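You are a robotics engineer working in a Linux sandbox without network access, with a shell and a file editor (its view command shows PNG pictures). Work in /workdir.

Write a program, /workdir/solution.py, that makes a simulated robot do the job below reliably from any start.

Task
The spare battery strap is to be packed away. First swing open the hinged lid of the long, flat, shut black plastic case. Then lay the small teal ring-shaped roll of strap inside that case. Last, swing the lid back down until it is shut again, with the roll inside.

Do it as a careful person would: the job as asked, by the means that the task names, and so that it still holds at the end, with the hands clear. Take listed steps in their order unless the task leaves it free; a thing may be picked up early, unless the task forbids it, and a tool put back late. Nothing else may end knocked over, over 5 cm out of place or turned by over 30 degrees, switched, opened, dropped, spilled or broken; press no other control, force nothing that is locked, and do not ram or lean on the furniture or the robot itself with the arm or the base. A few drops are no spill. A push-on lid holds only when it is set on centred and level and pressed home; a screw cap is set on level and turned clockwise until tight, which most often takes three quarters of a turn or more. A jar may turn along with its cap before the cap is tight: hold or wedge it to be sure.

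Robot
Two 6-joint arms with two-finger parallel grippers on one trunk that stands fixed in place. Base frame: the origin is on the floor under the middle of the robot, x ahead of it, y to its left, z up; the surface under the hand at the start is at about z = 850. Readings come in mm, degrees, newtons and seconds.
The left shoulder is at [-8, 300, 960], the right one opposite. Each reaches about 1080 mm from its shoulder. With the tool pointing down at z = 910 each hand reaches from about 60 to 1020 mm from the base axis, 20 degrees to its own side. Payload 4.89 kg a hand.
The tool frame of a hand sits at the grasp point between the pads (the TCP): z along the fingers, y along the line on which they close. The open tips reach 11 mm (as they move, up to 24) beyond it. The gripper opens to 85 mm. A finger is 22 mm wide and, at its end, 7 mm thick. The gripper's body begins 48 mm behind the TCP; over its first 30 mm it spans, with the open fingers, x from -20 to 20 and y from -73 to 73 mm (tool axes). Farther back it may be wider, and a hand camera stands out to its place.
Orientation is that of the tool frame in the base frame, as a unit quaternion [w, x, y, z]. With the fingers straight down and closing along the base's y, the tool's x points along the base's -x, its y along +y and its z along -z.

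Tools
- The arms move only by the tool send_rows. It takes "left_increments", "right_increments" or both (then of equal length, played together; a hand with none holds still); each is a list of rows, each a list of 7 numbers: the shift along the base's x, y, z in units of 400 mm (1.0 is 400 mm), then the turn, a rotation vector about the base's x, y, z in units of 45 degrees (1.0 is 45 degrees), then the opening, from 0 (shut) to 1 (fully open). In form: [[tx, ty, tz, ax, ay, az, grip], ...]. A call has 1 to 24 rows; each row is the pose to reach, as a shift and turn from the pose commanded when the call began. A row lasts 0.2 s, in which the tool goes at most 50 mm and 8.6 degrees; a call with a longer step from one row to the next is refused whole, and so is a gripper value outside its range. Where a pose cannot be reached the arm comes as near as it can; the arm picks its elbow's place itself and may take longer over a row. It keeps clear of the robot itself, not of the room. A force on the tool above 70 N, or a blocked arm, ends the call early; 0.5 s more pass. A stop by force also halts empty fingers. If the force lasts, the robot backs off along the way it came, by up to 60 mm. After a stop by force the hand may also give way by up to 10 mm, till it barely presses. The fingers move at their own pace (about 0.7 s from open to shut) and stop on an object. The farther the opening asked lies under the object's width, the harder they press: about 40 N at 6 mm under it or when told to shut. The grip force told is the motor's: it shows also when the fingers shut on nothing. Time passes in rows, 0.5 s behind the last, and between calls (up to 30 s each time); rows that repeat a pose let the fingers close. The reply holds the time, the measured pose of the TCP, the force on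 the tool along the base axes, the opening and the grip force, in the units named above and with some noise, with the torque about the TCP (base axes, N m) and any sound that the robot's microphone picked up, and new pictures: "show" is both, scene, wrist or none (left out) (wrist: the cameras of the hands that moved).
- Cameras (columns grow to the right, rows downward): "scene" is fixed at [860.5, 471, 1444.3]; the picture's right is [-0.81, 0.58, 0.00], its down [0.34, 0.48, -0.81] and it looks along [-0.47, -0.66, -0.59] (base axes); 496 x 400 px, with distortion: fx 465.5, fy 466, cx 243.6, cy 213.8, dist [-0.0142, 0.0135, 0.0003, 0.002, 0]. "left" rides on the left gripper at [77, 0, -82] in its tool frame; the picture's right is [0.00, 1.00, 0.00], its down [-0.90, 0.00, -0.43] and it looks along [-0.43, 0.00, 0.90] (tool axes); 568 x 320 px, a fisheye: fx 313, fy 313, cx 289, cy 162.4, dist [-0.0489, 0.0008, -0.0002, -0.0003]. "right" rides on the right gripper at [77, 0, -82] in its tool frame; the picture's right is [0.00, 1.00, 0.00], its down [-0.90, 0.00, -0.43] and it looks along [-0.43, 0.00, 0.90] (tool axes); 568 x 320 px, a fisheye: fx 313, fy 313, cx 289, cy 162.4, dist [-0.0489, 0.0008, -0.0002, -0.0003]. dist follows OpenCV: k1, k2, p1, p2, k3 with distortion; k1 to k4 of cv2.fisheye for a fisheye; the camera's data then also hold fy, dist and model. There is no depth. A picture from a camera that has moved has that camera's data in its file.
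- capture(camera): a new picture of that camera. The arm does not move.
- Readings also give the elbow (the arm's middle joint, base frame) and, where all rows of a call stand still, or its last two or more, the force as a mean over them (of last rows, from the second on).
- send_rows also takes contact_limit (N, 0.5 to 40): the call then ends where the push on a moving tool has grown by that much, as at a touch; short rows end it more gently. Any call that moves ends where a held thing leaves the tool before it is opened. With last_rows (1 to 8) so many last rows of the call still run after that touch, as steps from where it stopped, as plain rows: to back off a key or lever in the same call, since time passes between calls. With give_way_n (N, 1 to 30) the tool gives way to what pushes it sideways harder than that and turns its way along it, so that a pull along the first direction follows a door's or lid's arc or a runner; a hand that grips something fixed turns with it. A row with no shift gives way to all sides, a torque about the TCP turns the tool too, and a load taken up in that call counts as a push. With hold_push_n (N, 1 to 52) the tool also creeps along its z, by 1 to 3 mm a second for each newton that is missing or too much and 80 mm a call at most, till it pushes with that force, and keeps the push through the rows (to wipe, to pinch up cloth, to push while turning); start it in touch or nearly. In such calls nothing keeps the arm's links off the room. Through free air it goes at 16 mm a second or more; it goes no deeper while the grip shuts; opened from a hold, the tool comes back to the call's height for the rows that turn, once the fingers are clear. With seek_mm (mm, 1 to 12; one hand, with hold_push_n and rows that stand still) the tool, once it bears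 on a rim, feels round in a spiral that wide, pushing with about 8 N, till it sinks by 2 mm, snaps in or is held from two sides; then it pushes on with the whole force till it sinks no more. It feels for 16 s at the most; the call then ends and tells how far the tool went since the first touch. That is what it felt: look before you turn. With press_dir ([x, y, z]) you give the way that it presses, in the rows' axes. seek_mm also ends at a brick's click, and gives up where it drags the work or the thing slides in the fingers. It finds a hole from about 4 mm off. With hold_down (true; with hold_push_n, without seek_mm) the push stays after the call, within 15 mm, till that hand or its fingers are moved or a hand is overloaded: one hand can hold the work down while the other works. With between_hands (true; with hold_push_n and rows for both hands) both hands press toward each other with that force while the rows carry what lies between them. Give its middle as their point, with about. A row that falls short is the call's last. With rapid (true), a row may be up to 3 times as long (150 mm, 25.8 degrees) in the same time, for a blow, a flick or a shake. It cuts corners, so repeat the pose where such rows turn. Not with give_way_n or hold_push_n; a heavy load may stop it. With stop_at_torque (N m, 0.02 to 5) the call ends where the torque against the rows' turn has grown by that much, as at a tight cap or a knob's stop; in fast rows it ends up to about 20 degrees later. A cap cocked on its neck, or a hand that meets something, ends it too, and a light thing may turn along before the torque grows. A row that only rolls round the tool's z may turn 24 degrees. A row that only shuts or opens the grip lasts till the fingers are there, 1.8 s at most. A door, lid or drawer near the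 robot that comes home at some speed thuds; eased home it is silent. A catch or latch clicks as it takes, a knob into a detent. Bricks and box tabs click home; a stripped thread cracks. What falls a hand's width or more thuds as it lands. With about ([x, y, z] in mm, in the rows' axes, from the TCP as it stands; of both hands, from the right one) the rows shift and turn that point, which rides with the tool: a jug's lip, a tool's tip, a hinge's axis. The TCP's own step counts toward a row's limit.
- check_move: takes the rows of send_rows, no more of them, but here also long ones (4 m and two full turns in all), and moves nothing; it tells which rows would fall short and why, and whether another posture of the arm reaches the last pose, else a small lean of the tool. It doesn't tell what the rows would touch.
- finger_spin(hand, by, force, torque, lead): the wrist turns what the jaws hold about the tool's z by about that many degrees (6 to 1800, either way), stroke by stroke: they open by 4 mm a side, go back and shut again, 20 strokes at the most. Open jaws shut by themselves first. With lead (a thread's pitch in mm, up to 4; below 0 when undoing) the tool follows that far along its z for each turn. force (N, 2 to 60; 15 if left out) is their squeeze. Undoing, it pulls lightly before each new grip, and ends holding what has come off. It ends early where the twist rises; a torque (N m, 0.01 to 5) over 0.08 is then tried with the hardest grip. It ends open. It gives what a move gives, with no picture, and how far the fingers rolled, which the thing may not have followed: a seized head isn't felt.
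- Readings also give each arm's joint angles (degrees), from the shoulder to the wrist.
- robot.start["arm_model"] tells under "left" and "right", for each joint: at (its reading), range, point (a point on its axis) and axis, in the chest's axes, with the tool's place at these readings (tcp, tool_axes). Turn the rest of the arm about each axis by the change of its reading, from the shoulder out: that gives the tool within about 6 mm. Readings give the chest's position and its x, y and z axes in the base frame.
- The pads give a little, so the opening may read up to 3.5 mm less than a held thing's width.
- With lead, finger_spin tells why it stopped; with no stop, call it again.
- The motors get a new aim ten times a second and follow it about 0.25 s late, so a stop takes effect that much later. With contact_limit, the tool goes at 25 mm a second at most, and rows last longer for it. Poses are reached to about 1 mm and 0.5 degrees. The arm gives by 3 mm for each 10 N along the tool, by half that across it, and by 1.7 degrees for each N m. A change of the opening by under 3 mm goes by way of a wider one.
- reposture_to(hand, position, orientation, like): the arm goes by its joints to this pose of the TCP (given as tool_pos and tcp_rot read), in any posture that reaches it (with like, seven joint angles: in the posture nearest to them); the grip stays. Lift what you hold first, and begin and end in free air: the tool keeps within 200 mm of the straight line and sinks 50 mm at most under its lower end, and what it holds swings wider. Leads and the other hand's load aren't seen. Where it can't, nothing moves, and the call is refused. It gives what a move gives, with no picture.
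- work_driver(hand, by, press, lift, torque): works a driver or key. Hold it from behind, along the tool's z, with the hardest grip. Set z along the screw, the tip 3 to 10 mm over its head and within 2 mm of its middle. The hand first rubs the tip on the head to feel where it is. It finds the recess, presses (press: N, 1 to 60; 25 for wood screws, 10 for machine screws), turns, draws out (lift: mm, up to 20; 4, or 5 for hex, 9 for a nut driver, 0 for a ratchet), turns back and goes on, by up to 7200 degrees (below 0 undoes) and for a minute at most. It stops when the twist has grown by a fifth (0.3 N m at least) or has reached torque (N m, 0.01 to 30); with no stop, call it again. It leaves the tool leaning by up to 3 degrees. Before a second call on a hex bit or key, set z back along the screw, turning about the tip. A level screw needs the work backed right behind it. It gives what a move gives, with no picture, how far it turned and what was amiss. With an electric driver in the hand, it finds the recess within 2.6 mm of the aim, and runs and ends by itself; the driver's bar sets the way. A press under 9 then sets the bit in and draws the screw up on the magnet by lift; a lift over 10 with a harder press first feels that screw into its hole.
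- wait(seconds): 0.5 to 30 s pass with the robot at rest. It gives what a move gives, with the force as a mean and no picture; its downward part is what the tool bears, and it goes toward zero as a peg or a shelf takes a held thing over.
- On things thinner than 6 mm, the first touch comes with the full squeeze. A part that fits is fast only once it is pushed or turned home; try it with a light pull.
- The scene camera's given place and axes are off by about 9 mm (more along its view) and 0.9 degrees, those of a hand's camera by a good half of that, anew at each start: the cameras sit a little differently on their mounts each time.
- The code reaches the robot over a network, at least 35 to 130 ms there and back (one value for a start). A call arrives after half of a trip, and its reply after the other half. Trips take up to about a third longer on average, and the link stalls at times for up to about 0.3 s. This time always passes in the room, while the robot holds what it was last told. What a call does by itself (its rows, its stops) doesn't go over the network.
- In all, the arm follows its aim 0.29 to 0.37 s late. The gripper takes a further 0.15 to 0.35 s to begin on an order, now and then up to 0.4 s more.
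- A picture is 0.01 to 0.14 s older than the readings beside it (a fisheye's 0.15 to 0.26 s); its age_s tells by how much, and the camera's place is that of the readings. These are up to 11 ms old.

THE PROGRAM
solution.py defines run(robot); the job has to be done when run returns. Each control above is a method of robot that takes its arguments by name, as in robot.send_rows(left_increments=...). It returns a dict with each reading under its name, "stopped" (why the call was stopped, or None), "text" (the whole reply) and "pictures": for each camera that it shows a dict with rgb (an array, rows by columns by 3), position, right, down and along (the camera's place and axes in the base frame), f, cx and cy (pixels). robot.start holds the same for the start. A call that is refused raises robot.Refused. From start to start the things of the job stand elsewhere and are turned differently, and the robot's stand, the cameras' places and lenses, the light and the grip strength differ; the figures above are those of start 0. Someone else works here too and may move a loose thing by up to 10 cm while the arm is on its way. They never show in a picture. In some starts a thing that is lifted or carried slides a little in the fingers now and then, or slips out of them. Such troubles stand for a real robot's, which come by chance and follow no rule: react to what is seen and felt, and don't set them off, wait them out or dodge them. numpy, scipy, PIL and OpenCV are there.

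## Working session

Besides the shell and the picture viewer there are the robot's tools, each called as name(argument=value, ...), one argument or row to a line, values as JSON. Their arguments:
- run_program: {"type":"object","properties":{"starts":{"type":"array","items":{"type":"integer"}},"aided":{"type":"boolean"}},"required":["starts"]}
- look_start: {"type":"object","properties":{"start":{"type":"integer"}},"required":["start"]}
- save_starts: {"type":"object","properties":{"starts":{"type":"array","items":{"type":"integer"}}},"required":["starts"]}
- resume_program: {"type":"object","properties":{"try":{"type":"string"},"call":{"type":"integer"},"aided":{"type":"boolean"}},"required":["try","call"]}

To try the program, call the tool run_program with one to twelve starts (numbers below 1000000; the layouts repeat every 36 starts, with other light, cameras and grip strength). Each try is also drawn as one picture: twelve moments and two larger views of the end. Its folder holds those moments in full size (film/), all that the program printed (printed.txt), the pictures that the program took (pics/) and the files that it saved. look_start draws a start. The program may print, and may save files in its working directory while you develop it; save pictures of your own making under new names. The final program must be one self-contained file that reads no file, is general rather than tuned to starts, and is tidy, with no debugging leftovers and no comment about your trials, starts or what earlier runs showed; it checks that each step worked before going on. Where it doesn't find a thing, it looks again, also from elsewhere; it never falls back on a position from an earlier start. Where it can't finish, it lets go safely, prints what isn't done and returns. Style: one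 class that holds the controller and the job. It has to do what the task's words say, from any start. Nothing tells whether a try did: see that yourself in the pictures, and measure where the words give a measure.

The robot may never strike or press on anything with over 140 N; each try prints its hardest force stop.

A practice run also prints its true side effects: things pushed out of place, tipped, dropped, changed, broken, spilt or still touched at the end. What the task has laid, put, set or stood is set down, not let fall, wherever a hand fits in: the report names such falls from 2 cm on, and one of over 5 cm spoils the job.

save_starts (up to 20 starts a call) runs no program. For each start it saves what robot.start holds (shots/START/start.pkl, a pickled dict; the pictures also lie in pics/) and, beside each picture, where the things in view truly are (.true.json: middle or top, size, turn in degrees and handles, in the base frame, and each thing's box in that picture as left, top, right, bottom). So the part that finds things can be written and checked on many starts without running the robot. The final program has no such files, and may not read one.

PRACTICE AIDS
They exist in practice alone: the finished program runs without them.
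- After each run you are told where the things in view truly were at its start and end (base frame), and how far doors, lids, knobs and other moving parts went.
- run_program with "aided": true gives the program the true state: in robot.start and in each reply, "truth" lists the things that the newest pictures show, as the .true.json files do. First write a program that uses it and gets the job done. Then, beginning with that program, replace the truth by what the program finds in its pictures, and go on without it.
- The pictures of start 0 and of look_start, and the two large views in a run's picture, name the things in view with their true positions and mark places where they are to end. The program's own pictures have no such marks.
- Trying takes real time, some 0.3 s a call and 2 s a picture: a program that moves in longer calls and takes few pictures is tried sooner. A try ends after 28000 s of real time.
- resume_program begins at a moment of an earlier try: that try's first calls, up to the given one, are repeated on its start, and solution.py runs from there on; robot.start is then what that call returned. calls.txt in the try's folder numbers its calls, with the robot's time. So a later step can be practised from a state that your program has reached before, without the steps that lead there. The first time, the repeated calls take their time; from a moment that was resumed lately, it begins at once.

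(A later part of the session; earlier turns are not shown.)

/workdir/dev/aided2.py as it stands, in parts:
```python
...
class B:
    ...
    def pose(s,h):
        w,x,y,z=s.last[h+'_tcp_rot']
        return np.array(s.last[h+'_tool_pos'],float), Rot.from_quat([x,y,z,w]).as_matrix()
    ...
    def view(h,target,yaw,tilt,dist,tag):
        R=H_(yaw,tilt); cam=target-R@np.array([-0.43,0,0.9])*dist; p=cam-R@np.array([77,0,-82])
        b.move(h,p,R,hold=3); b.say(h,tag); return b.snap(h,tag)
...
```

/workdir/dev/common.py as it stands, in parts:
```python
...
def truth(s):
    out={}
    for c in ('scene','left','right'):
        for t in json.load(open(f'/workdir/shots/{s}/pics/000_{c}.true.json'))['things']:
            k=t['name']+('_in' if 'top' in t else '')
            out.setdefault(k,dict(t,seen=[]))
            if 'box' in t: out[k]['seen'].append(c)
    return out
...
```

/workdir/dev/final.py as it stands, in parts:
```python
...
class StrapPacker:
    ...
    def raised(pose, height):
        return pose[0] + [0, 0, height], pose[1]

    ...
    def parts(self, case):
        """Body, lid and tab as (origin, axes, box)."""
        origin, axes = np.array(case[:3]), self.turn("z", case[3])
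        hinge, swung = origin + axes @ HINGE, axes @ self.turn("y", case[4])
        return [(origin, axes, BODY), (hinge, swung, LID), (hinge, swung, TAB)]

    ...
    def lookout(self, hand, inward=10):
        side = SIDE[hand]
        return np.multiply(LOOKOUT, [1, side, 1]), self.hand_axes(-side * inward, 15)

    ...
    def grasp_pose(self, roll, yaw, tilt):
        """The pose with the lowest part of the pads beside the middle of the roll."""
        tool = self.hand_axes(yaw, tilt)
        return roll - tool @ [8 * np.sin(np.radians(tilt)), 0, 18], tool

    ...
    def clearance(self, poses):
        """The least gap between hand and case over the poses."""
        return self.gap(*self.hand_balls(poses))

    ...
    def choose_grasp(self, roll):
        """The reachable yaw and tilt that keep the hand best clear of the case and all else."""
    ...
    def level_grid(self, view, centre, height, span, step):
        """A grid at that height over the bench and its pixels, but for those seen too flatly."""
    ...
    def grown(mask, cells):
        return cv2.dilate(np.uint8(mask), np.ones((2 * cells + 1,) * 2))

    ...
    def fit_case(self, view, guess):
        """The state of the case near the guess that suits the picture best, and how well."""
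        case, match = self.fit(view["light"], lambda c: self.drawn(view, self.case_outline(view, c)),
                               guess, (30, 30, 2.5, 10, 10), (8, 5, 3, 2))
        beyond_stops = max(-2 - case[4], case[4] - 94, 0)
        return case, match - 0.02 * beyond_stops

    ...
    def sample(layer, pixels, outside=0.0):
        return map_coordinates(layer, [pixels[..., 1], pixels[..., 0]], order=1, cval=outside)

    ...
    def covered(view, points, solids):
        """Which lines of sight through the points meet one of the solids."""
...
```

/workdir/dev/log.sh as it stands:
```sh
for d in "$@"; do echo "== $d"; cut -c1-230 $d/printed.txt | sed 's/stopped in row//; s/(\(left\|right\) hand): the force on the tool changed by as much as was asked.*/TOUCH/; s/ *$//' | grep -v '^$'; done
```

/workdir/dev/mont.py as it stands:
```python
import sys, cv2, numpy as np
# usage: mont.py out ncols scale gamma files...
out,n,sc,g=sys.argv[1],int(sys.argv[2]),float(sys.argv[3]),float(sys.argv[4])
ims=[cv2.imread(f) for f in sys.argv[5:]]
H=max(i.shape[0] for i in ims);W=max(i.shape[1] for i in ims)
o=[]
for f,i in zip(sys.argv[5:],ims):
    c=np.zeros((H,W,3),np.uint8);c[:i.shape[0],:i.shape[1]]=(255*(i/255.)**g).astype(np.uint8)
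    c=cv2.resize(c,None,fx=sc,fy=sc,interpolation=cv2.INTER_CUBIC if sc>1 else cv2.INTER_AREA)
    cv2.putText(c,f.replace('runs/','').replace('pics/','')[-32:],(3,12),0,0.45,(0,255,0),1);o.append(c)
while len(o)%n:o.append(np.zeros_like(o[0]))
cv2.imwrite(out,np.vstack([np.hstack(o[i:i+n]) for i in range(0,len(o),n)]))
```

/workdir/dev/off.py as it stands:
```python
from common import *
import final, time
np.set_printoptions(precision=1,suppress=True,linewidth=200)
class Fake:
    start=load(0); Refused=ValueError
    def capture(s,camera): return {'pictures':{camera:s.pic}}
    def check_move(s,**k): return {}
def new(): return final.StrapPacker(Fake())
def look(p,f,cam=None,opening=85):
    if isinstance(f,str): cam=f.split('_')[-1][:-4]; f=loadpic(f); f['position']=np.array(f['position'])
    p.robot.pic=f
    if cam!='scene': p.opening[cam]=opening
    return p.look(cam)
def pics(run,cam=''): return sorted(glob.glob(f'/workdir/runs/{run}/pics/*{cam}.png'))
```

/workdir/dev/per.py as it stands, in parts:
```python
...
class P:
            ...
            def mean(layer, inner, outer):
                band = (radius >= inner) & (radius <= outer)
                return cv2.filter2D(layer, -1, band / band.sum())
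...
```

```bash
cd /workdir; for d in runs/015_*; do python3 dev/brief.py $d | sed 's/####/\n##/g; s/stopped in row [0-9]* (left hand): the held thing left the tool; the commanded pose is now the measured one/SLIP/g; s/!!grip left[^!]*as far along as the tool got//g; s/array//g' | cut -c1-420; done
```

```text
21 l1.00 r1.00 FIND -4°.83 TAB -1°.77 53°.98 OPEN 91°.93 (-15,10)c0.0g84 PICK (-15,10)c0.0g83 td3.7 
## staged [ -7. 121.] 10 (([ -9.6, 120.4,  24. ]), 62) t 88.5 92°.91 
## again (([ -9.6, 120.7,  24. ]), 62) (0,10)c16.3g5 92°.91 
## again (([ -9.1, 120.2,  24. ]), 62) (0,10)c15.6g4 92°.91 
## again (([ -9.6, 120.5,  24. ]), 62) (0,10)c15.6g4 TOPPLE_ROLL (-45,10)c2.0g12 92°.95 
## again (([-39.8, 111.1,  24. ]), 90) (-60,10)c13.5g-5 TOPPLE_ROLL (-75,10)c1.9g13 gap5 
## result False (([-27.3,  81.8,  10. ]), 180) case [ 626.9 -178.3  843.7    1.1   91.7] t 248.3 (15,10)c21.1g6 PICK (30,10)c15.5g-2 td4.1 (15,20)c15.6g-2 PICK (30,10)c16.3g0 td4.1 
## staged [-30. 127.] 10 (([-38.9, 106.1,  24. ]), 90) t 302.2 92°.93 
## again (([-39.3, 105.8,  24. ]), 90) (-30,10)c4.2g-6 TOPPLE_ROLL (-75,10)c2.3g12 gap5 92°.93 
## result True (([-30.3,  77.6,  10. ]), 0) case [ 626.7 -178.1  843.7    1.1   91.6] t 359.2 (0,10)c20.7g6 PICK (15,10)c17.1g2 td4.1 (15,10)c15.3g1 PICK (15,10)c16.2g1 td4.1 (15,10)c16.0g1 PICK (15,10)c17.4g1 td4.1 (15,10)c15.3g1 PICK (15,10)c16.2g1 td4.0 
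## staged [-60.  44.] None (([-30.3,  77.6,  10. ]), 0) t 443.7 92°.93 
## result True (([-30.5,  77.9,  10. ]), 0) case [ 627.  -178.3  843.9    1.1   91.6] t 455.0 (0,10)c19.9g5 PICK (15,10)c17.1g2 td3.9 (15,10)c16.2g0 PICK (15,10)c16.2g1 td4.2 (15,10)c16.2g1 PICK (15,10)c16.7g1 td4.1 (15,10)c16.2g1 PICK (15,10)c16.2g1 td4.1 
## staged [-11. 128.] None (([-30.5,  77.9,  10. ]), 0) t 539.9 92°.95 
## result True (([-30.6,  77.8,  10. ]), 0) case [ 627.  -178.2  843.9    1.1   91.6] t 551.2 (0,10)c19.9g6 PICK (15,10)c17.1g2 td4.0 (15,10)c15.3g1 PICK (15,10)c16.2g1 td4.0 (15,10)c15.3g1 PICK (15,10)c16.2g1 td4.0 (15,10)c15.3g1 PICK (15,10)c16.2g1 td3.9 
## staged [ 11. 137.] None (([-30.6,  77.8,  10. ]), 0) t 636.7 92°.93 
## result True (([-30.5,  77.9,  10. ]), 0) case [ 626.9 -178.4  843.8    1.1   91.7] t 648.0 (0,10)c19.9g5 PICK (15,10)c16.6g2 td4.0 (15,10)c15.3g1 PICK (15,10)c16.2g1 td4.0 (15,10)c15.3g1 PICK (15,10)c16.7g1 td3.9 (15,10)c15.3g1 PICK (15,10)c16.2g1 td4.0 
## staged [ -7. 129.] None (([-30.5,  77.9,  10. ]), 0) t 732.6 92°.94 
## result True (([-30.4,  77.9,  10. ]), 0) case [ 626.9 -178.3  843.7    1.1   91.8] t 743.8 92°.94 SHUT -0°.97 SHUT 0°.95 SHUT -1°.96 SHUT 1°.93
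23 l1.00 r1.00 FIND -0°.91 TAB 0°.83 52°.93 OPEN 91°.91 (-15,10)c0.0g105 PICK (-15,10)c0.0g105 td0.5 
## staged [-16. 122.] 10 (([-19.5,  89.1,  10. ]), 180) t 93.6 91°.94 
## result True (([-19.2,  89.5,  10. ]), 180) case [ 571.9 -178.8  848.1   -0.8   91.1] t 104.1 (30,10)c21.9g4 PICK (-45,10)c19.9g-6 td-0.1 (30,20)c13.4g-1 PICK (45,10)c16.2g-1 td-0.1 
## staged [-54.  45.] 10 (([-75.7,  55.7,  20. ]), 90) t 166.7 (-90,10)c0.0g8 TOPPLE_ROLL (-90,10)c0.0g12 (-15,10)c0.0g17 PICK (-15,10)c0.0g14 td-0.2 LAY 91°.95 !! w 0.3  SLIP (-15,10)c0.0g25 PICK (-15,10)c0.0g24 td0.1 LAY 91°1.00 !! w 0.0  SLIP 91°.92 
## result True (([ 8.6, 58.5, 10. ]), 0) case [ 572.5 -178.4  847.8   -0.9   90.7] t 279.5 (0,20)c7.0g13 PICK (0,20)c8.1g14 td1.0 (15,20)c8.0g14 PICK (0,20)c7.1g14 td1.2 (0,20)c8.0g14 PICK (0,20)c7.9g14 td1.0 (0,20)c8.0g14 PICK (0,20)c6.7g14 td1.1 
## staged [  4. 129.] None (([ 8.6, 58.5, 10. ]), 0) t 366.2 91°.95 
## result True (([ 9.3, 58.9, 10. ]), 0) case [ 571.8 -178.8  848.3   -0.9   91.1] t 377.5 (0,20)c5.2g12 PICK (0,20)c7.2g15 td0.7 (15,20)c7.5g15 PICK (0,20)c7.9g15 td0.5 (15,20)c7.5g15 PICK (0,20)c8.2g14 td0.5 (0,20)c8.1g13 PICK (0,20)c7.5g15 td0.5 
## staged [-45.  68.] None (([ 9.3, 58.9, 10. ]), 0) t 465.7 91°.90 
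## result True (([ 9. , 58.8, 10. ]), 0) case [ 572.  -178.6  848.1   -0.9   90.7] t 476.9 (0,20)c5.4g12 PICK (0,20)c7.4g14 td0.9 (0,20)c7.8g13 PICK (0,20)c7.4g14 td0.7 (0,20)c7.2g13 PICK (0,20)c7.9g14 td0.8 (0,20)c7.8g13 PICK (0,20)c7.9g14 td0.8 
## staged [-11. 137.] None (([ 9. , 58.8, 10. ]), 0) t 563.3 91°.94 
## result True (([ 9.2, 58.7, 10. ]), 0) case [ 571.9 -178.5  848.3   -0.9   91. ] t 574.6 (0,20)c5.0g13 PICK (0,20)c7.2g15 td0.5 (0,20)c8.1g13 PICK (0,20)c7.5g15 td0.7 (0,20)c9.0g13 PICK (0,20)c8.5g14 td0.7 (15,20)c7.5g15 PICK (0,20)c8.2g14 td0.6 
## staged [-30. 139.] None (([ 9.2, 58.7, 10. ]), 0) t 662.0 91°.94 
## result True (([ 9.3, 58.6, 10. ]), 0) case [ 571.8 -178.5  848.1   -0.8   91.1] t 673.1 91°.94 SHUT 0°.86
28 l0.96 r1.00 FIND -0°.88 TAB 0°.81 51°.96 OPEN 91°.92 (-15,10)c0.0g109 PICK (-15,10)c0.0g106 td0.5 
## staged [-38. 131.] 10 (([-41.3, 132. ,  40. ]), 0) t 103.1 (0,10)c15.4g17 TOPPLE_ROLL (-15,10)c5.2g15 (0,10)c21.6g13 TOPPLE_ROLL (-30,10)c4.9g13 (0,10)c15.4g14 PICK (0,10)c19.1g14 td4.5 (0,10)c14.1g17 PICK (15,10)c18.2g13 td4.3 (30,10)c8.2g14 PICK (30,10)c5.3g13 td4.6 (30,10)c7.1g15 TOPPLE_ROLL (-30,10)c3.1g12 90°.96 
## again (([-26.3, 111.6,  24. ]), 90) (45,10)c18.2g1 gap4 TOPPLE_ROLL (-30,10)c2.5g12 gap6 91°.95 
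## again (([-17.4,  82.4,  23. ]), 90) (15,20)c19.1g13 TOPPLE_ROLL (30,10)c4.0g15 91°.95 
## result True (([-14.1,  53.2,  10. ]), 180) case [ 570.8 -174.   848.1    0.7   90.7] t 334.6 (15,10)c18.6g15 PICK (0,20)c14.2g16 td1.0 (0,10)c15.8g17 PICK (15,10)c16.8g16 td-0.2 
## staged [-33. 144.] 10 (([-33.2, 195.4,   6. ]), 0) t 389.5 (-15,10)c0.0g13 PICK (-30,10)c0.0g16 td-0.2 LAY 91°1.00 td0.2 91°.95 
## result True (([-18.7,  49.5,  10. ]), 0) case [ 570.4 -174.2  848.3    0.8   90.7] t 436.6 (0,10)c15.7g19 PICK (-15,10)c13.7g12 td-0.3 
## staged [-23. 136.] 10 (([-30.6, 192.6,   6. ]), 180) t 472.3 (-30,10)c0.0g15 PICK (-30,10)c0.0g13 td-0.3 LAY 91°.99 td0.2 90°.92 
## result True (([-19. ,  48.5,  10. ]), 180) case [ 570.7 -174.2  848.4    0.8   90.4] t 519.6 (0,10)c13.8g19 PICK (0,10)c15.3g18 td-0.7 
## staged [ -9. 140.] 10 (([-13.8, 193.4,   6. ]), 0) t 555.7 (-30,10)c0.0g15 PICK (-30,10)c0.0g14 td-0.5 LAY 91°1.00 td-0.1 91°.92 
## result True (([-19.6,  48.1,  10. ]), 0) case [ 570.2 -173.8  848.3    0.8   90.6] t 603.1 (0,10)c13.6g18 PICK (0,10)c13.8g18 td-0.2 
## staged [-63.  71.] 10 (([-105.2,   72.3,    6. ]), 180) t 638.4 (0,10)c0.0g32 PICK (0,10)c0.0g31 td-0.4 LAY 91°1.00 td0.0 90°.94 
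## result True (([-19.1,  49.5,  10. ]), 180) case [ 570.9 -174.2  848.4    0.9   90.5] t 684.6 (0,10)c15.9g19 PICK (-15,10)c12.8g12 td-0.7 
## staged [-11. 132.] 10 (([-14.8, 132.4,  40. ]), 180) t 720.9 (-30,20)c0.9g14 TOPPLE_ROLL (-30,10)c1.2g15 91°.95 
## again (([ -6.7, 115.2,  23. ]), 90) (-15,10)c3.4g-5 TOPPLE_ROLL (-30,10)c0.9g13 90°.92 
## result True (([ -6. , 103.1,  10. ]), 0) case [ 570.5 -174.   848.5    0.8   90.4] t 802.1 91°.92 SHUT 0°.95
33 l1.00 r1.00 FIND -1°.90 TAB -0°.81 51°.94 OPEN 92°.93 (-15,10)c0.0g128 PICK (-15,10)c0.0g143 td-0.2 
## staged [-54. 103.] 10 (([ -4.2, 108.1,  10. ]), 180) t 106.6 92°.91 
## result True (([ -3.9, 108. ,  10. ]), 180) case [ 675.5 -176.1  848.2   -0.8   91.5] t 117.4 (0,20)c4.4g6 PICK (0,10)c13.3g-3 td-0.1 (0,10)c12.7g-5 PICK (0,10)c14.8g-5 td-0.4 (0,10)c13.5g-8 PICK (0,20)c12.9g-8 td0.7 (0,10)c12.7g-7 PICK (0,20)c12.9g-8 td0.6 
## staged [-38. 118.] None (([ -1.9, 103.1,  10. ]), 180) t 227.0 91°.95 
## result True (([ -2.4, 112.3,  10. ]), 180) case [ 675.8 -185.4  848.5   -0.8   91.3] t 238.2 (0,20)c4.0g9 PICK (0,10)c11.1g1 td-0.5 (0,10)c13.0g-2 PICK (0,10)c13.4g-2 td-0.5 (0,10)c16.1g-6 PICK (0,10)c15.2g-5 td-0.5 (45,20)c19.1g-6 gap2 PICK (0,20)c13.4g-5 gap4 td0.6 
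## staged [ -3. 143.] None (([ -0.3, 101.4,  10. ]), 180) t 380.7 91°.92 
## result True (([ -0.9, 112. ,  10. ]), 180) case [ 677.4 -196.   848.7   -0.2   91.3] t 391.9 (0,20)c3.7g10 PICK (0,10)c11.1g1 td-0.8 (0,10)c13.7g-3 PICK (0,10)c13.5g-3 td-0.7 (0,10)c16.8g-6 PICK (0,10)c15.5g-6 td-0.8 (45,30)c20.7g-5 PICK (0,10)c14.7g-5 td-1.0 
## staged [  9. 139.] None (([ -0.9, 102. ,  10. ]), 180) t 551.8 91°.92 
## result True (([ -1.3, 112.5,  10. ]), 180) case [ 678.  -206.5  848.9   -0.2   91.3] t 563.0 (0,20)c4.0g9 PICK (0,10)c9.0g2 td-0.8 (0,10)c12.6g-3 PICK (0,20)c12.5g-3 td-0.1 (0,10)c12.5g-3 PICK (0,20)c12.5g-3 td0.0 (0,10)c12.5g-3 PICK (0,20)c12.5g-3 td0.2 
## staged [-69. 111.] None (([ -0.3, 107.5,  10. ]), 180) t 676.0 91°.94 
## result True (([ -1.2, 113. ,  10. ]), 180) case [ 679.2 -212.   849.    -0.    91.2] t 687.5 (0,20)c4.0g10 PICK (0,10)c10.5g2 td-1.3 (0,10)c14.1g-2 PICK (0,10)c14.5g-2 td-0.9 (0,10)c13.8g-3 PICK (0,10)c14.6g-3 td65.6  (0,10)c13.8g-3 PICK (0,20)c12.5g-3 td57.5  
```

```bash
cd /workdir; bash dev/log.sh runs/015_start21 | grep -v 'route\|grip \|err [12]\.' | head -75; bash dev/log.sh runs/015_start21 | tail -28 | grep -v 'route\|grip \|err [12]\.'
```

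```text
== runs/015_start21
   calibrate left [ -0.4   1.9 -12.   -0.   -0.1  -0. ] 0.83
   calibrate left [-0.5  1.8 -9.8  0.   0.1  0.1] 1.00
   calibrate right [ -6.4  -1.9 -12.9   0.    0.    0.3] 0.94
>> find_case t 3.7
   find_case [ 620.9 -175.7  849.     0.3   -5.5] 0.85
   calibrate right [ -6.4  -1.9 -12.7   0.    0.    0.2] 1.00
   track_case True [ 621.8 -176.   849.3    0.4   -4.1] q=0.83 other -4 0.83
>> lift_lid_by_tab t 10.8
   track_case True [ 623.9 -176.   848.5    0.4   -0.8] q=0.77 other -1 0.77
   track_case True [ 626.5 -178.2  844.1    1.1   53. ] q=0.98 other 53 0.98
>> push_lid_open t 31.5
   track_case True [ 626.6 -178.2  844.2    1.    91.3] q=0.93 other 91 0.93
   spot_ring [711.5 119.  851.2]
   choose_grasp (-15, 10) clutter 0.0 gap 84
   spot_ring [712.5 117.5 851.2]
>> pick_roll t 62.1
   choose_grasp (-15, 10) clutter 0.0 gap 83
   move left [711.1 117.4 870.9] err 10.8 F [-0.1  0.7  0.1] w 58.1   8 TOUCH
   touch_down 3.7 at [711.1 117.4 870.9]
   spot_ring [717.  116.5 851.2]
#### staged [ -7. 121.] 10 (array([ -9.6, 120.4,  24. ]), 62) t 88.5
   spot_ring None
   spot_patch (array([621. , -57.6, 867.2]), 1128)
   track_case True [ 626.8 -178.5  844.1    1.    91.5] q=0.91 other 92 0.91
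   spot_ring [628.5 -51.5 851.1]
#### again (array([ -9.6, 120.7,  24. ]), 62)
   spot_ring None
   spot_patch None
   spot_ring None
   spot_patch None
   spot_ring None
   spot_patch (array([624.9, -64.9, 867.1]), 656)
   choose_grasp (0, 10) clutter 16.3 gap 5
   spot_ring None
   spot_patch None
   spot_ring None
   spot_patch (array([618.8, -58.1, 867.1]), 1068)
   track_case True [ 626.4 -178.   843.9    1.1   91.6] q=0.91 other 92 0.91
   spot_ring [628.5 -51.  850.9]
#### again (array([ -9.1, 120.2,  24. ]), 62)
   spot_ring None
   spot_patch None
   spot_ring None
   spot_patch None
   spot_ring None
   spot_patch (array([626.3, -65.6, 866.9]), 792)
   choose_grasp (0, 10) clutter 15.6 gap 4
   spot_ring None
   spot_patch None
   spot_ring None
   spot_patch (array([618.8, -58.2, 866.9]), 1080)
   track_case True [ 626.9 -178.3  843.7    1.1   91.6] q=0.91 other 92 0.91
   spot_ring [629.  -51.  850.7]
#### again (array([ -9.6, 120.5,  24. ]), 62)
   spot_ring None
   spot_patch None
   spot_ring None
   spot_patch None
   spot_ring None
   spot_patch (array([626.6, -66. , 866.7]), 804)
   choose_grasp (0, 10) clutter 15.6 gap 4
   spot_ring None
   spot_patch (array([618.9, -58.2, 866.7]), 1064)
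>> topple_roll t 171.4
   choose_grasp (-45, 10) clutter 2.0 gap 12
   move left [616.4 -57.6 918.8] err 38.2 F [-0.2  0.1  0.8] w 0.0   14 TOUCH
   spot_ring None
   spot_patch (array([586.4, -70.8, 866.7]), 904)
   track_case True [ 626.9 -178.3  843.7    1.1   91.7] q=0.95 other 92 0.95
   spot_ring None
#### again (array([-39.8, 111.1,  24. ]), 90)
   spot_ring None
   spot_patch (array([596.8, -76.2, 866.7]), 1064)
   choose_grasp (-60, 10) clutter 13.5 gap -5
   move right [ 594.3 -178.7  915. ] err 15.2 F [ 0.7 -0.5  0.9] w 0.1   18 TOUCH
   track_case True [ 626.3 -178.4  844.2    1.    -0.2] q=0.97 other -0 0.97
   spot_ring None
>> push_lid_shut t 773.2
   move right [ 593.  -178.8  914.8] err 14.3 F [-0.3 -0.2  0.4] w 0.0   24 TOUCH
   track_case True [ 626.6 -178.2  844.1    1.     0.3] q=0.95 other 0 0.95
   spot_ring None
>> push_lid_shut t 798.4
   move right [ 592.1 -179.1  914.9] err 14.5 F [0.8 0.5 0.7] w 0.0   21 TOUCH
   track_case True [ 626.6 -178.2  844.7    1.1   -0.7] q=0.96 other -1 0.96
   spot_ring None
>> push_lid_shut t 823.0
   move right [ 592.9 -178.1  914.9] err 13.9 F [-0.9  0.3  0.6] w 0.0   21 TOUCH
   track_case True [ 626.7 -178.3  844.1    1.1    0.6] q=0.93 other 1 0.93
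   spot_ring None
```

```bash
cd /workdir; bash dev/log.sh runs/015_start28 | grep -v 'route\|grip left [58]\|err [12]\.' | sed -n '/staged/,/result/p' | head -95
```

```text
#### staged [-38. 131.] 10 (array([-41.3, 132. ,  40. ]), 0) t 103.1
   spot_ring None
   spot_patch (array([546.9, -43.4, 870.5]), 1088)
   spot_ring None
   spot_patch (array([546.8, -43.1, 870.5]), 1088)
   choose_grasp (0, 10) clutter 15.4 gap 17
   spot_ring None
   spot_patch (array([542.3, -43.7, 870.5]), 948)
>> topple_roll t 106.6
   choose_grasp (-15, 10) clutter 5.2 gap 15
   grip left 0 -> 0.0 17.4N
   move left [541.4 -43.3 919.6] err 35.2 F [0. 1. 1.] w 0.0   15 TOUCH
   spot_ring [550.  -49.5 854.5]
   choose_grasp (0, 10) clutter 21.6 gap 13
   spot_ring None
   spot_patch (array([546.2, -49.4, 870.5]), 1040)
>> topple_roll t 130.7
   choose_grasp (-30, 10) clutter 4.9 gap 13
   grip left 0 -> 0.0 18.9N
   move left [545.5 -48.7 920.4] err 36.0 F [0.3 0.  1.7] w 0.0   14 TOUCH
   spot_ring None
   spot_patch (array([544.2, -52.2, 870.5]), 1000)
   choose_grasp (0, 10) clutter 15.4 gap 14
   spot_ring [551.5 -50.  854.5]
   spot_patch (array([547.7, -49.8, 870.5]), 1092)
>> pick_roll t 155.7
   choose_grasp (0, 10) clutter 19.1 gap 14
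   move left [549.3 -49.1 874.9] err 11.5 F [-0.1  0.3  1. ] w 57.7   7 TOUCH
   touch_down 4.5 at [549.3 -49.1 874.9]
   spot_ring None
   spot_ring None
   spot_patch (array([547.1, -49.8, 870.5]), 1068)
   choose_grasp (0, 10) clutter 14.1 gap 17
   spot_ring [550.  -50.  854.5]
   spot_patch (array([546.6, -50.1, 870.5]), 1044)
>> pick_roll t 173.1
   choose_grasp (15, 10) clutter 18.2 gap 13
   move left [547.5 -51.2 874.7] err 11.3 F [-0.1  0.6  1.2] w 58.1   8 TOUCH
   touch_down 4.3 at [547.5 -51.2 874.7]
   spot_ring None
   spot_ring None
   spot_patch (array([547.5, -45. , 870.5]), 1112)
   choose_grasp (30, 10) clutter 8.2 gap 14
   spot_ring [547.5 -40.  854.5]
   spot_patch (array([543.7, -43.1, 870.5]), 1048)
>> pick_roll t 191.3
   choose_grasp (30, 10) clutter 5.3 gap 13
   move left [546.4 -40.6 875. ] err 11.6 F [-0.5  1.1  0.1] w 57.9   9 TOUCH
   touch_down 4.6 at [546.4 -40.6 875. ]
   spot_ring None
   spot_ring None
   spot_patch (array([544.7, -42.8, 870.5]), 1040)
   choose_grasp (30, 10) clutter 7.1 gap 15
   spot_ring None
   spot_patch (array([544. , -43.8, 870.5]), 1032)
>> topple_roll t 208.7
   choose_grasp (-30, 10) clutter 3.1 gap 12
   grip left 0 -> 0.0 18.2N
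   move left [540.5 -42.7 919.1] err 34.7 F [0.2 0.1 0.8] w 0.0   15 TOUCH
   spot_ring None
   spot_patch (array([546.9, -63.9, 870.5]), 840)
   track_case True [ 571.  -174.2  848.1    0.9   90.4] q=0.96 other 90 0.96
   spot_ring None
#### again (array([-26.3, 111.6,  24. ]), 90)
   spot_ring [564.5 -83.5 855.1]
   choose_grasp (45, 10) clutter 18.2 gap 1
   spot_ring None
   spot_patch (array([544.4, -58.9, 871.1]), 1276)
>> topple_roll t 254.0
   choose_grasp (-30, 10) clutter 2.5 gap 12
   grip left 0 -> 0.0 18.9N
   move left [542.8 -59.5 917. ] err 32.0 F [-0.2 -1.2  1.2] w 0.0   19 TOUCH
   spot_ring None
   spot_patch (array([555.7, -92.7, 871.1]), 904)
   track_case True [ 570.6 -174.1  848.3    0.8   90.8] q=0.95 other 91 0.95
   spot_ring None
#### again (array([-17.4,  82.4,  23. ]), 90)
   spot_ring [ 571.5 -110.   855.3]
   choose_grasp (15, 20) clutter 19.1 gap 13
   spot_ring None
   spot_patch (array([555.8, -88.6, 871.3]), 1120)
>> topple_roll t 301.1
   choose_grasp (30, 10) clutter 4.0 gap 15
   grip left 0 -> 0.1 18.2N
   move left [553.6 -90.3 917.1] err 31.9 F [ 0.7  0.  -0.4] w 0.1   19 TOUCH
   spot_ring [ 559.  -118.5  855.3]
   track_case True [ 570.8 -174.   848.1    0.7   90.7] q=0.95 other 91 0.95
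   spot_ring [ 557.5 -118.5  855.1]
#### result True (array([-14.1,  53.2,  10. ]), 180) case [ 570.8 -174.   848.1    0.7   90.7] t 334.6
#### staged [-33. 144.] 10 (array([-33.2, 195.4,   6. ]), 0) t 389.5
   spot_ring [537.5  23.5 855.1]
   spot_ring [537.5  23.5 855.1]
   choose_grasp (-15, 10) clutter 0.0 gap 13
   spot_ring [536.5  21.5 855.1]
   spot_patch (array([529.9,  22.8, 871.1]), 576)
```

```bash
cd /workdir/dev; ls ../runs/015_start21/pics | grep png | head -60 | tr '\n' ' '; cat > t_z.py <<'EOF'
from off import *
import re,os
E=[]
for run in sorted(os.listdir('/workdir/runs')):
    if run[:3] not in ('011','012','013','015'): continue
    s=int(run.split('start')[1]); t=truth(s%36); t=t['battery case_in']
    T=np.array([*t['top'][:2],850,t['yaw']+90,0])
    p=new(); F=pics(run,'right')[1:7]
    for f in F[:3]: look(p,f)
    o=[]
    for f in F:
        v=look(p,f); c=T
        for _ in range(2): c,q=p.fit_case(v,c)
        if q<0.74 or abs(c[4])>8: continue
        m=c[:3]+[0,0,30]; d=m-v['eye']; sl=c[:3]+d*(850-c[2])/d[2]
        o.append((np.linalg.norm(d),c-T,sl[:2]-T[:2]))
    print(run,p.mount['right'][:3],*[f'{a:.0f} {b} {c}' for a,b,c in o[-2:]],sep=' | ')
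EOF
python3 t_z.py
```

```text
000_left.png 000_right.png 000_scene.png 001_left.png 003_left.png 004_right.png 005_right.png 010_right.png 012_right.png 023_right.png 033_right.png 036_left.png 041_left.png 050_left.png 058_left.png 059_left.png 065_right.png 066_left.png 068_left.png 070_left.png 073_left.png 078_left.png 079_left.png 084_right.png 085_left.png 088_left.png 090_left.png 092_left.png 097_left.png 098_left.png 103_right.png 104_left.png 107_left.png 109_left.png 111_left.png 116_left.png 129_left.png 134_right.png 135_left.png 137_left.png 142_left.png 154_left.png 158_left.png 160_left.png 164_left.png 172_left.png 176_left.png 179_left.png 187_left.png 194_left.png 195_left.png 200_right.png 201_left.png 203_left.png 208_left.png 220_left.png 224_right.png 225_left.png 228_left.png 232_left.png 011_start38 | [-7.1  3.3 -9. ] | 344 [ 3.2  0.5 -0.4  0.  -0.3] [3.  0.5] | 230 [ 1.6  0.8  0.8  0.  -0.6] [3.8 0.9]
011_start43 | [ 0.4 -0.7  1.5] | 333 [ 0.8 -0.4 -0.8 -0.1  0.1] [ 0.4 -0.4] | 223 [ 0.4 -0.2  0.1 -0.  -0.2] [ 0.6 -0.2]
011_start45 | [-4.   0.4 -4.4] | 341 [-1.1 -1.7 -2.4 -0.   0. ] [-2.3 -1.8] | 232 [ 1.6 -1.5 -2.4  0.   0.6] [-4.9 -1.7]
011_start46 | [ 0.6 -5.   6.4] | 219 [ 0.6  0.1 -1.2 -0.2  0.2] [-3.2  0.1] | 332 [ 3.4  0.6 -6.5 -0.2 -4.5] [0.  0.6]
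011_start49 | [ 1.7 -4.9  5.9] | 218 [-0.2 -0.2 -1.2  0.2  0.2] [-3.9 -0.1] | 327 [ 0.9  0.  -2.   0.4  0.6] [-0.1  0. ]
011_start55 | [-2.6  1.8 -1.1] | 335 [-0.2 -0.1  0.1  0.  -0.8] [-0.1 -0.1] | 224 [ 0.9  0.4 -0.8  0.1 -0. ] [-1.3  0.4]
011_start56 | [-0.1  3.1  5.1] | 330 [-1.8 -0.4 -0.9 -0.  -0.1] [-2.2 -0.4] | 220 [ 0.5 -0.3 -1.4 -0.   0.2] [-3.3 -0.3]
011_start62 | [-5.4 -0.6 -4.8] | 339 [ 1.   0.4 -0.3  0.1 -0.9] [0.9 0.4] | 228 [ 0.8  0.4 -0.5  0.3 -0.2] [-0.6  0.4]
012_start37 | [0.8 1.6 7.8] | 327 [ 0.2  0.2 -0.3 -0.  -0.4] [0.1 0.2] | 215 [ 0.8  0.3 -0.3  0.1 -0. ] [-0.1  0.3]
012_start39 | [ 1.4 -3.4 -7.1] | 341 [-0.9 -0.4 -2.9 -0.2 -6.4] [-2.3 -0.4] | 342 [-1.8 -0.3 -3.5 -0.3  0.6] [-3.6 -0.3]
012_start40 | [ 1.9 -2.8  3.7] | 223 [ 1.3 -0.7 -1.1  0.4  0.2] [-2.  -0.6] | 338 [ 4.1 -1.1 -7.4  0.6 -5.1] [ 0.2 -1.1]
012_start41 | [5.5 1.5 4.4] | 218 [ 0.7  1.2  0.8  0.  -0.4] [2.8 1.2] | 337 [ 3.9  1.8 -4.7  0.3 -1.5] [1.6 1.9]
012_start44 | [1.5 1.  1.6] | 334 [-2.3 -0.9 -0.9 -0.2 -0.2] [-2.7 -0.9] | 224 [ 0.3 -0.5 -1.7 -0.3  0.5] [-4.7 -0.4]
012_start47 | [ 5.1 -0.3 10.3] | 324 [ 0.8 -1.6 -1.1 -0.3 -0. ] [ 0.3 -1.6] | 213 [-0.1 -1.3 -0.1 -0.2 -0.2] [-0.4 -1.3]
012_start48 | [-3.  -3.3 -5.6] | 229 [-0.4 -0.7  0.2 -0.2 -0.3] [ 0.1 -0.7] | 344 [ 2.5 -1.8 -4.2 -0.8 -5.7] [ 0.2 -1.8]
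012_start50 | [  5.2   0.9 -12.6] | 346 [-1.1 -1.3 -1.1 -0.2 -0.4] [-1.7 -1.3] | 238 [ 1.8 -0.9 -1.6 -0.3  0.3] [-2.8 -0.8]
012_start51 | [-2.9 -9.  -9.3] | 344 [ 0.6 -0.1 -2.6  0.3  0. ] [-0.8 -0.1] | 234 [ 0.8 -0.2 -1.   0.1  0.2] [-2.5 -0.3]
012_start52 | [ 3.4  0.4 -0.8] | 335 [-1.7 -0.4  0.4 -0.  -0.7] [-1.5 -0.4] | 226 [ 1.1 -0.4 -1.6  0.1  0.2] [-3.4 -0.3]
012_start53 | [ 2.  -2.6 -2.4] | 222 [ 0.6 -0.4  0.9 -0.1 -0.5] [ 3.3 -0.5] | 347 [ 7.6 -1.1 -7.8 -0.5 -3.2] [ 3.5 -1. ]
012_start54 | [-0.5  1.1 -8.7] | 345 [ 0.2 -1.4 -2.2 -0.2  0.5] [-0.9 -1.4] | 233 [ 0.7 -0.7 -1.4 -0.1  0.2] [-3.3 -0.8]
013_start37 | [0.9 1.6 7.7] | 329 [ 1.6  0.  -1.7 -0.1 -0.1] [0.7 0. ] | 214 [ 0.6  0.4 -0.4 -0.  -0. ] [-0.5  0.4]
015_start21 | [ -6.4  -1.9 -12.7] | 231 [ 5.4 -1.3 -1.8  0.4 -0.3] [-1.8 -1.6] | 349 [10.1 -3.  -9.2  1.1 -7.8] [ 5.4 -3.2]
015_start23 | [ 0.4 -1.4  4.4] | 220 [ 0.7 -1.  -1.3 -0.9  0.3] [-3.2 -1. ] | 335 [ 5.7 -3.5 -5.8 -0.9 -4.4] [ 2.6 -3.4]
015_start28 | [-4.6 -5.7 -0.2] | 336 [ 0.4  1.  -2.5  0.5 -0.4] [-1.   0.9] | 223 [-0.4  0.6 -0.8  0.4  0.2] [-2.9  0.5]
015_start33 | [ 3.8 -2.8  5.7] | 328 [ 1.3 -0.6  0.1 -0.2 -0.7] [ 1.4 -0.6] | 216 [ 0.7 -0.2  0.  -0.2 -0.2] [ 0.8 -0.2]
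```

```bash
cd /workdir; P=runs/015_start21/pics; Q=runs/015_start28/pics; ls $Q | grep png | sed -n 10,30p | tr '\n' ' '; python3 dev/mont.py /tmp/m.png 2 1.3 0.8 $P/078_left.png $P/065_right.png $P/129_left.png $P/142_left.png $P/154_left.png $P/066_left.png; cd dev; cat > t.py <<'EOF'
from off import *
p=new(); p.case=np.array([626.8,-178.5,844.1,1.,91.5]); R='/workdir/runs/015_start21/pics/'
look(p,R+'001_left.png');look(p,R+'003_left.png')
for n in ('058','066','068','078','079','097','129','142','154'):
    v=look(p,R+n+'_left.png'); self=p; view=v
    points, pixels = self.level_grid(view, final.WORK_AREA, 23, 420, 2)
    teal = self.sample(view["teal"], pixels) > 0.5
    count, labels = cv2.connectedComponents(self.grown(teal, 1))
    sizes = np.bincount(labels[teal], minlength=count) * 4
    for label in np.flatnonzero((sizes > 100)):
        patch = teal & (labels == label)
        if np.linalg.norm(points[patch].mean(0)[:2]-[610,-70])>80: continue
        border = self.grown(patch, 10) > self.grown(patch, 4)
        light = self.sample(view["light"], pixels[patch])
        clear = ((self.sample(view["bare"], pixels[border]) > 0.5)| self.covered(view, points[border], self.parts(self.case)))
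        print(n,points[patch].mean(0),sizes[label],100*np.percentile(np.nan_to_num(light),[50,80]),clear.mean())
p.case=np.array([620,-175,850,0,91.]); p.bench_views=[v]; p.clutter=lambda pose:0
p.pose['left']=p.lookout('left')
for u,vv in [(-78,100),(-73,149),(-40,154),(0,154),(30,154),(50,154),(65,154),(80,150),(50,170),(100,160),(0,-154)]:
    r=p.case[:3]+[u,vv,7]; c=p.choose_grasp(r); g=p.grasp_pose(r,*c); print(u,vv,c,[round(p.clearance([p.raised(g,h)])) for h in (0,20,46,85)])
EOF
python3 t.py
```

```text
014_right.png 017_right.png 027_right.png 039_right.png 042_left.png 048_left.png 057_left.png 067_left.png 068_left.png 070_left.png 073_left.png 087_left.png 091_left.png 104_left.png 108_left.png 116_left.png 119_left.png 122_left.png 131_left.png 134_left.png 137_left.png 058 [620.1 -58.4 867.1] 1052 [57.8 85.1] 0.9770531400966184
066 [625.4 -64.  867.1] 712 [0. 0.] 1.0
068 [627.6 -64.4 867.1] 880 [0. 0.] 1.0
078 [618.3 -58.6 867.1] 1024 [56.9 81.4] 0.6274509803921569
079 [618.8 -58.1 867.1] 1068 [59.8 85.3] 0.9889705882352942
097 [618.5 -58.5 867.1] 1036 [58.8 81.2] 0.6126674786845311
129 [586.3 -70.7 867.1] 900 [ 90.2 101.1] 0.9262295081967213
142 [586.5 -72.1 867.1] 1104 [ 80. 102.] 0.9401041666666666
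154 [596.9 -94.4 867.1] 932 [76. 90.] 0.8757327080890973
-78 100 (0, 10) [7, 7, 19, 56]
-73 149 (-30, 10) [19, 19, 27, 60]
-40 154 (-90, 10) [7, 7, 19, 26]
0 154 (-90, 20) [6, 6, 7, 8]
30 154 (0, 20) [-1, 1, 4, 5]
50 154 (-90, 30) [6, 6, 7, 7]
65 154 (-90, 30) [6, 6, 12, 13]
80 150 (-90, 30) [2, -2, -3, -3]
50 170 (-75, 30) [14, 14, 26, 26]
100 160 (-90, 20) [9, 5, 3, 3]
0 -154 (90, 20) [6, 6, 7, 8]
```

View /tmp/m.png

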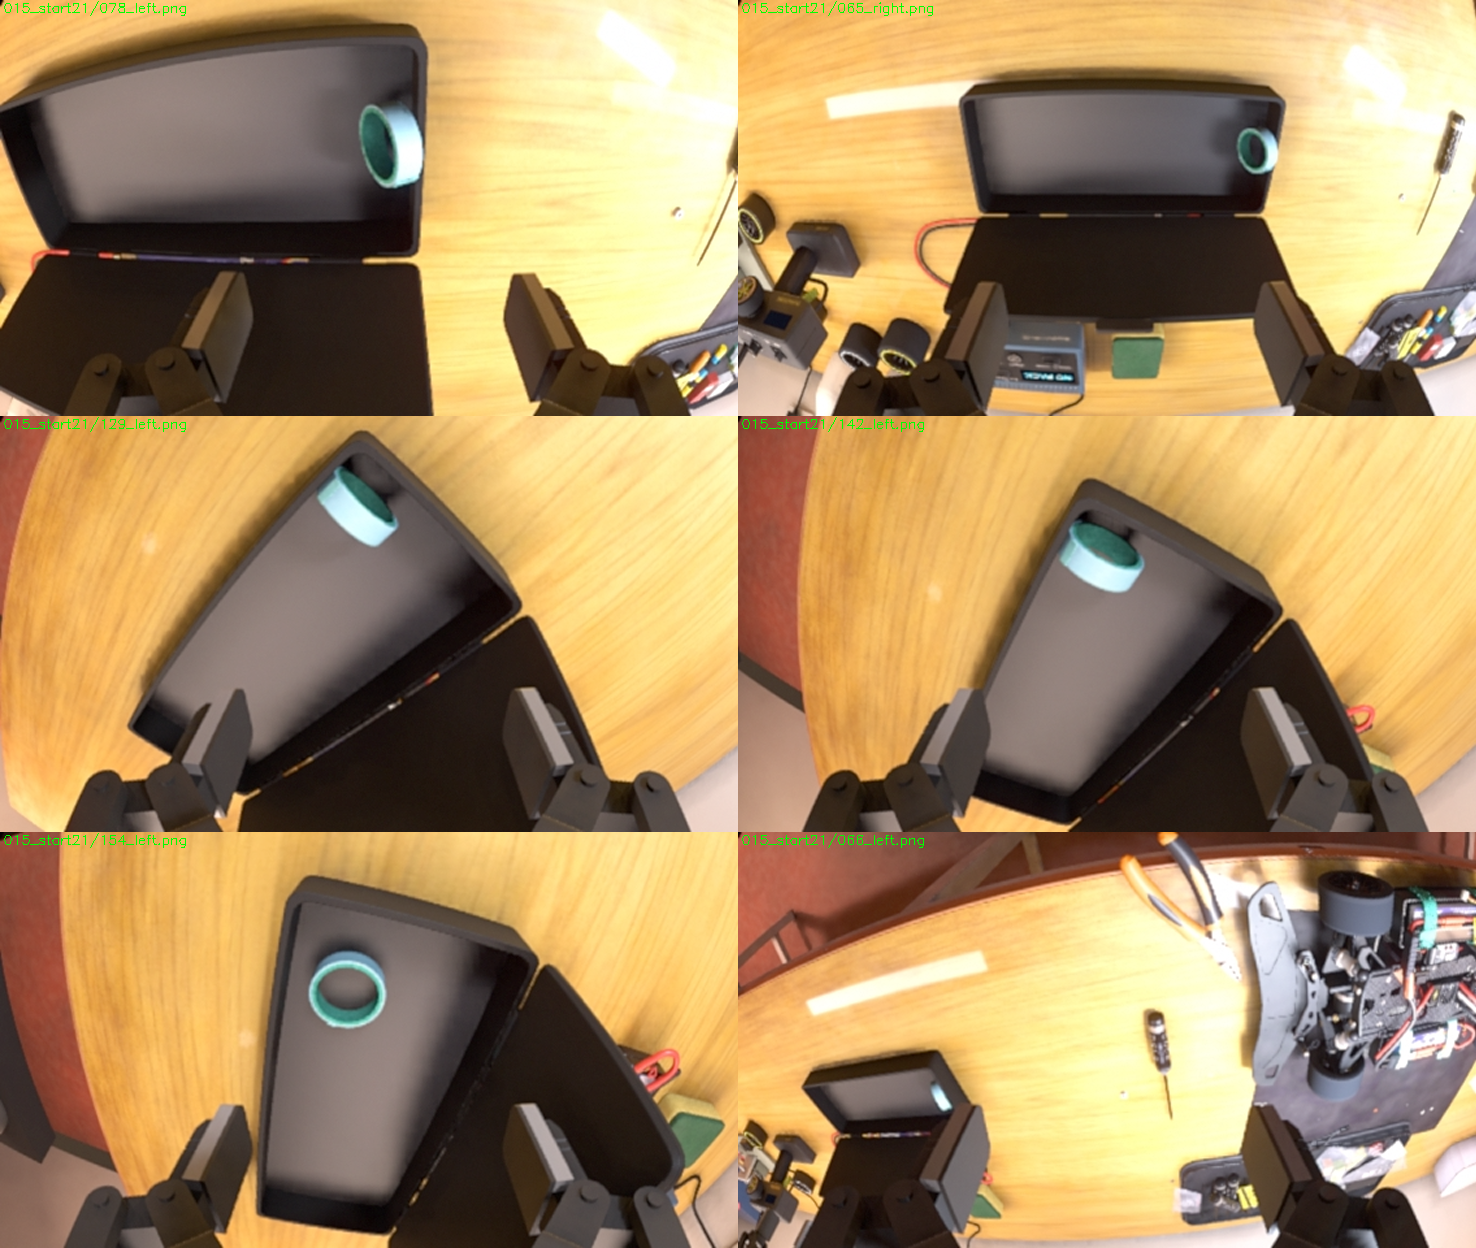

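```bash
cd /workdir/dev; cat > t.py <<'EOF'
from off import *
p=new(); R='/workdir/runs/015_start21/pics/'; o=[]
for n in ('078','079'):
    v=look(p,R+n+'_left.png'); rgb=cv2.GaussianBlur(np.float32(v['rgb']),(0,0),.6); h=cv2.cvtColor(rgb,cv2.COLOR_RGB2HSV)
    print(np.percentile(h[...,0][v['light']>.85],[5,25,50,75,95]))
    for y,x in ((110,345),(90,350),(140,340),(250,360),(20,100)): print(rgb[y,x],h[y,x]*[1,100,1],v['bare'][y,x])
    o.append(np.hstack([v['rgb'][...,::-1],np.uint8(np.dstack([v['bare']*255]*3))]))
cv2.imwrite('/tmp/m.png',np.vstack(o))
EOF
python3 t.py
```

```text
[33.7 38.8 51.1 59.8 60.5]
[239.8 185.4 100.1] [ 36.6  58.3 239.8] 0.0
[227.8 173.5  95.4] [ 35.4  58.1 227.8] 0.0
[247.5 189.3  98.5] [ 36.6  60.2 247.5] 0.0
[254.9 233.8 126.2] [ 50.2  50.5 254.9] 1.0
[244.7 179.4  95.7] [ 33.7  60.9 244.7] 0.0
[33.5 36.7 45.4 55.2 60.2]
[226.9 175.2  94. ] [ 36.7  58.6 226.9] 1.0
[214.9 163.9  89.7] [ 35.5  58.3 214.9] 1.0
[234.9 179.3  93.2] [ 36.5  60.3 234.9] 1.0
[254.9 221.7 118.8] [ 45.4  53.4 254.9] 1.0
[232.9 170.4  91.2] [ 33.5  60.8 232.9] 1.0
```

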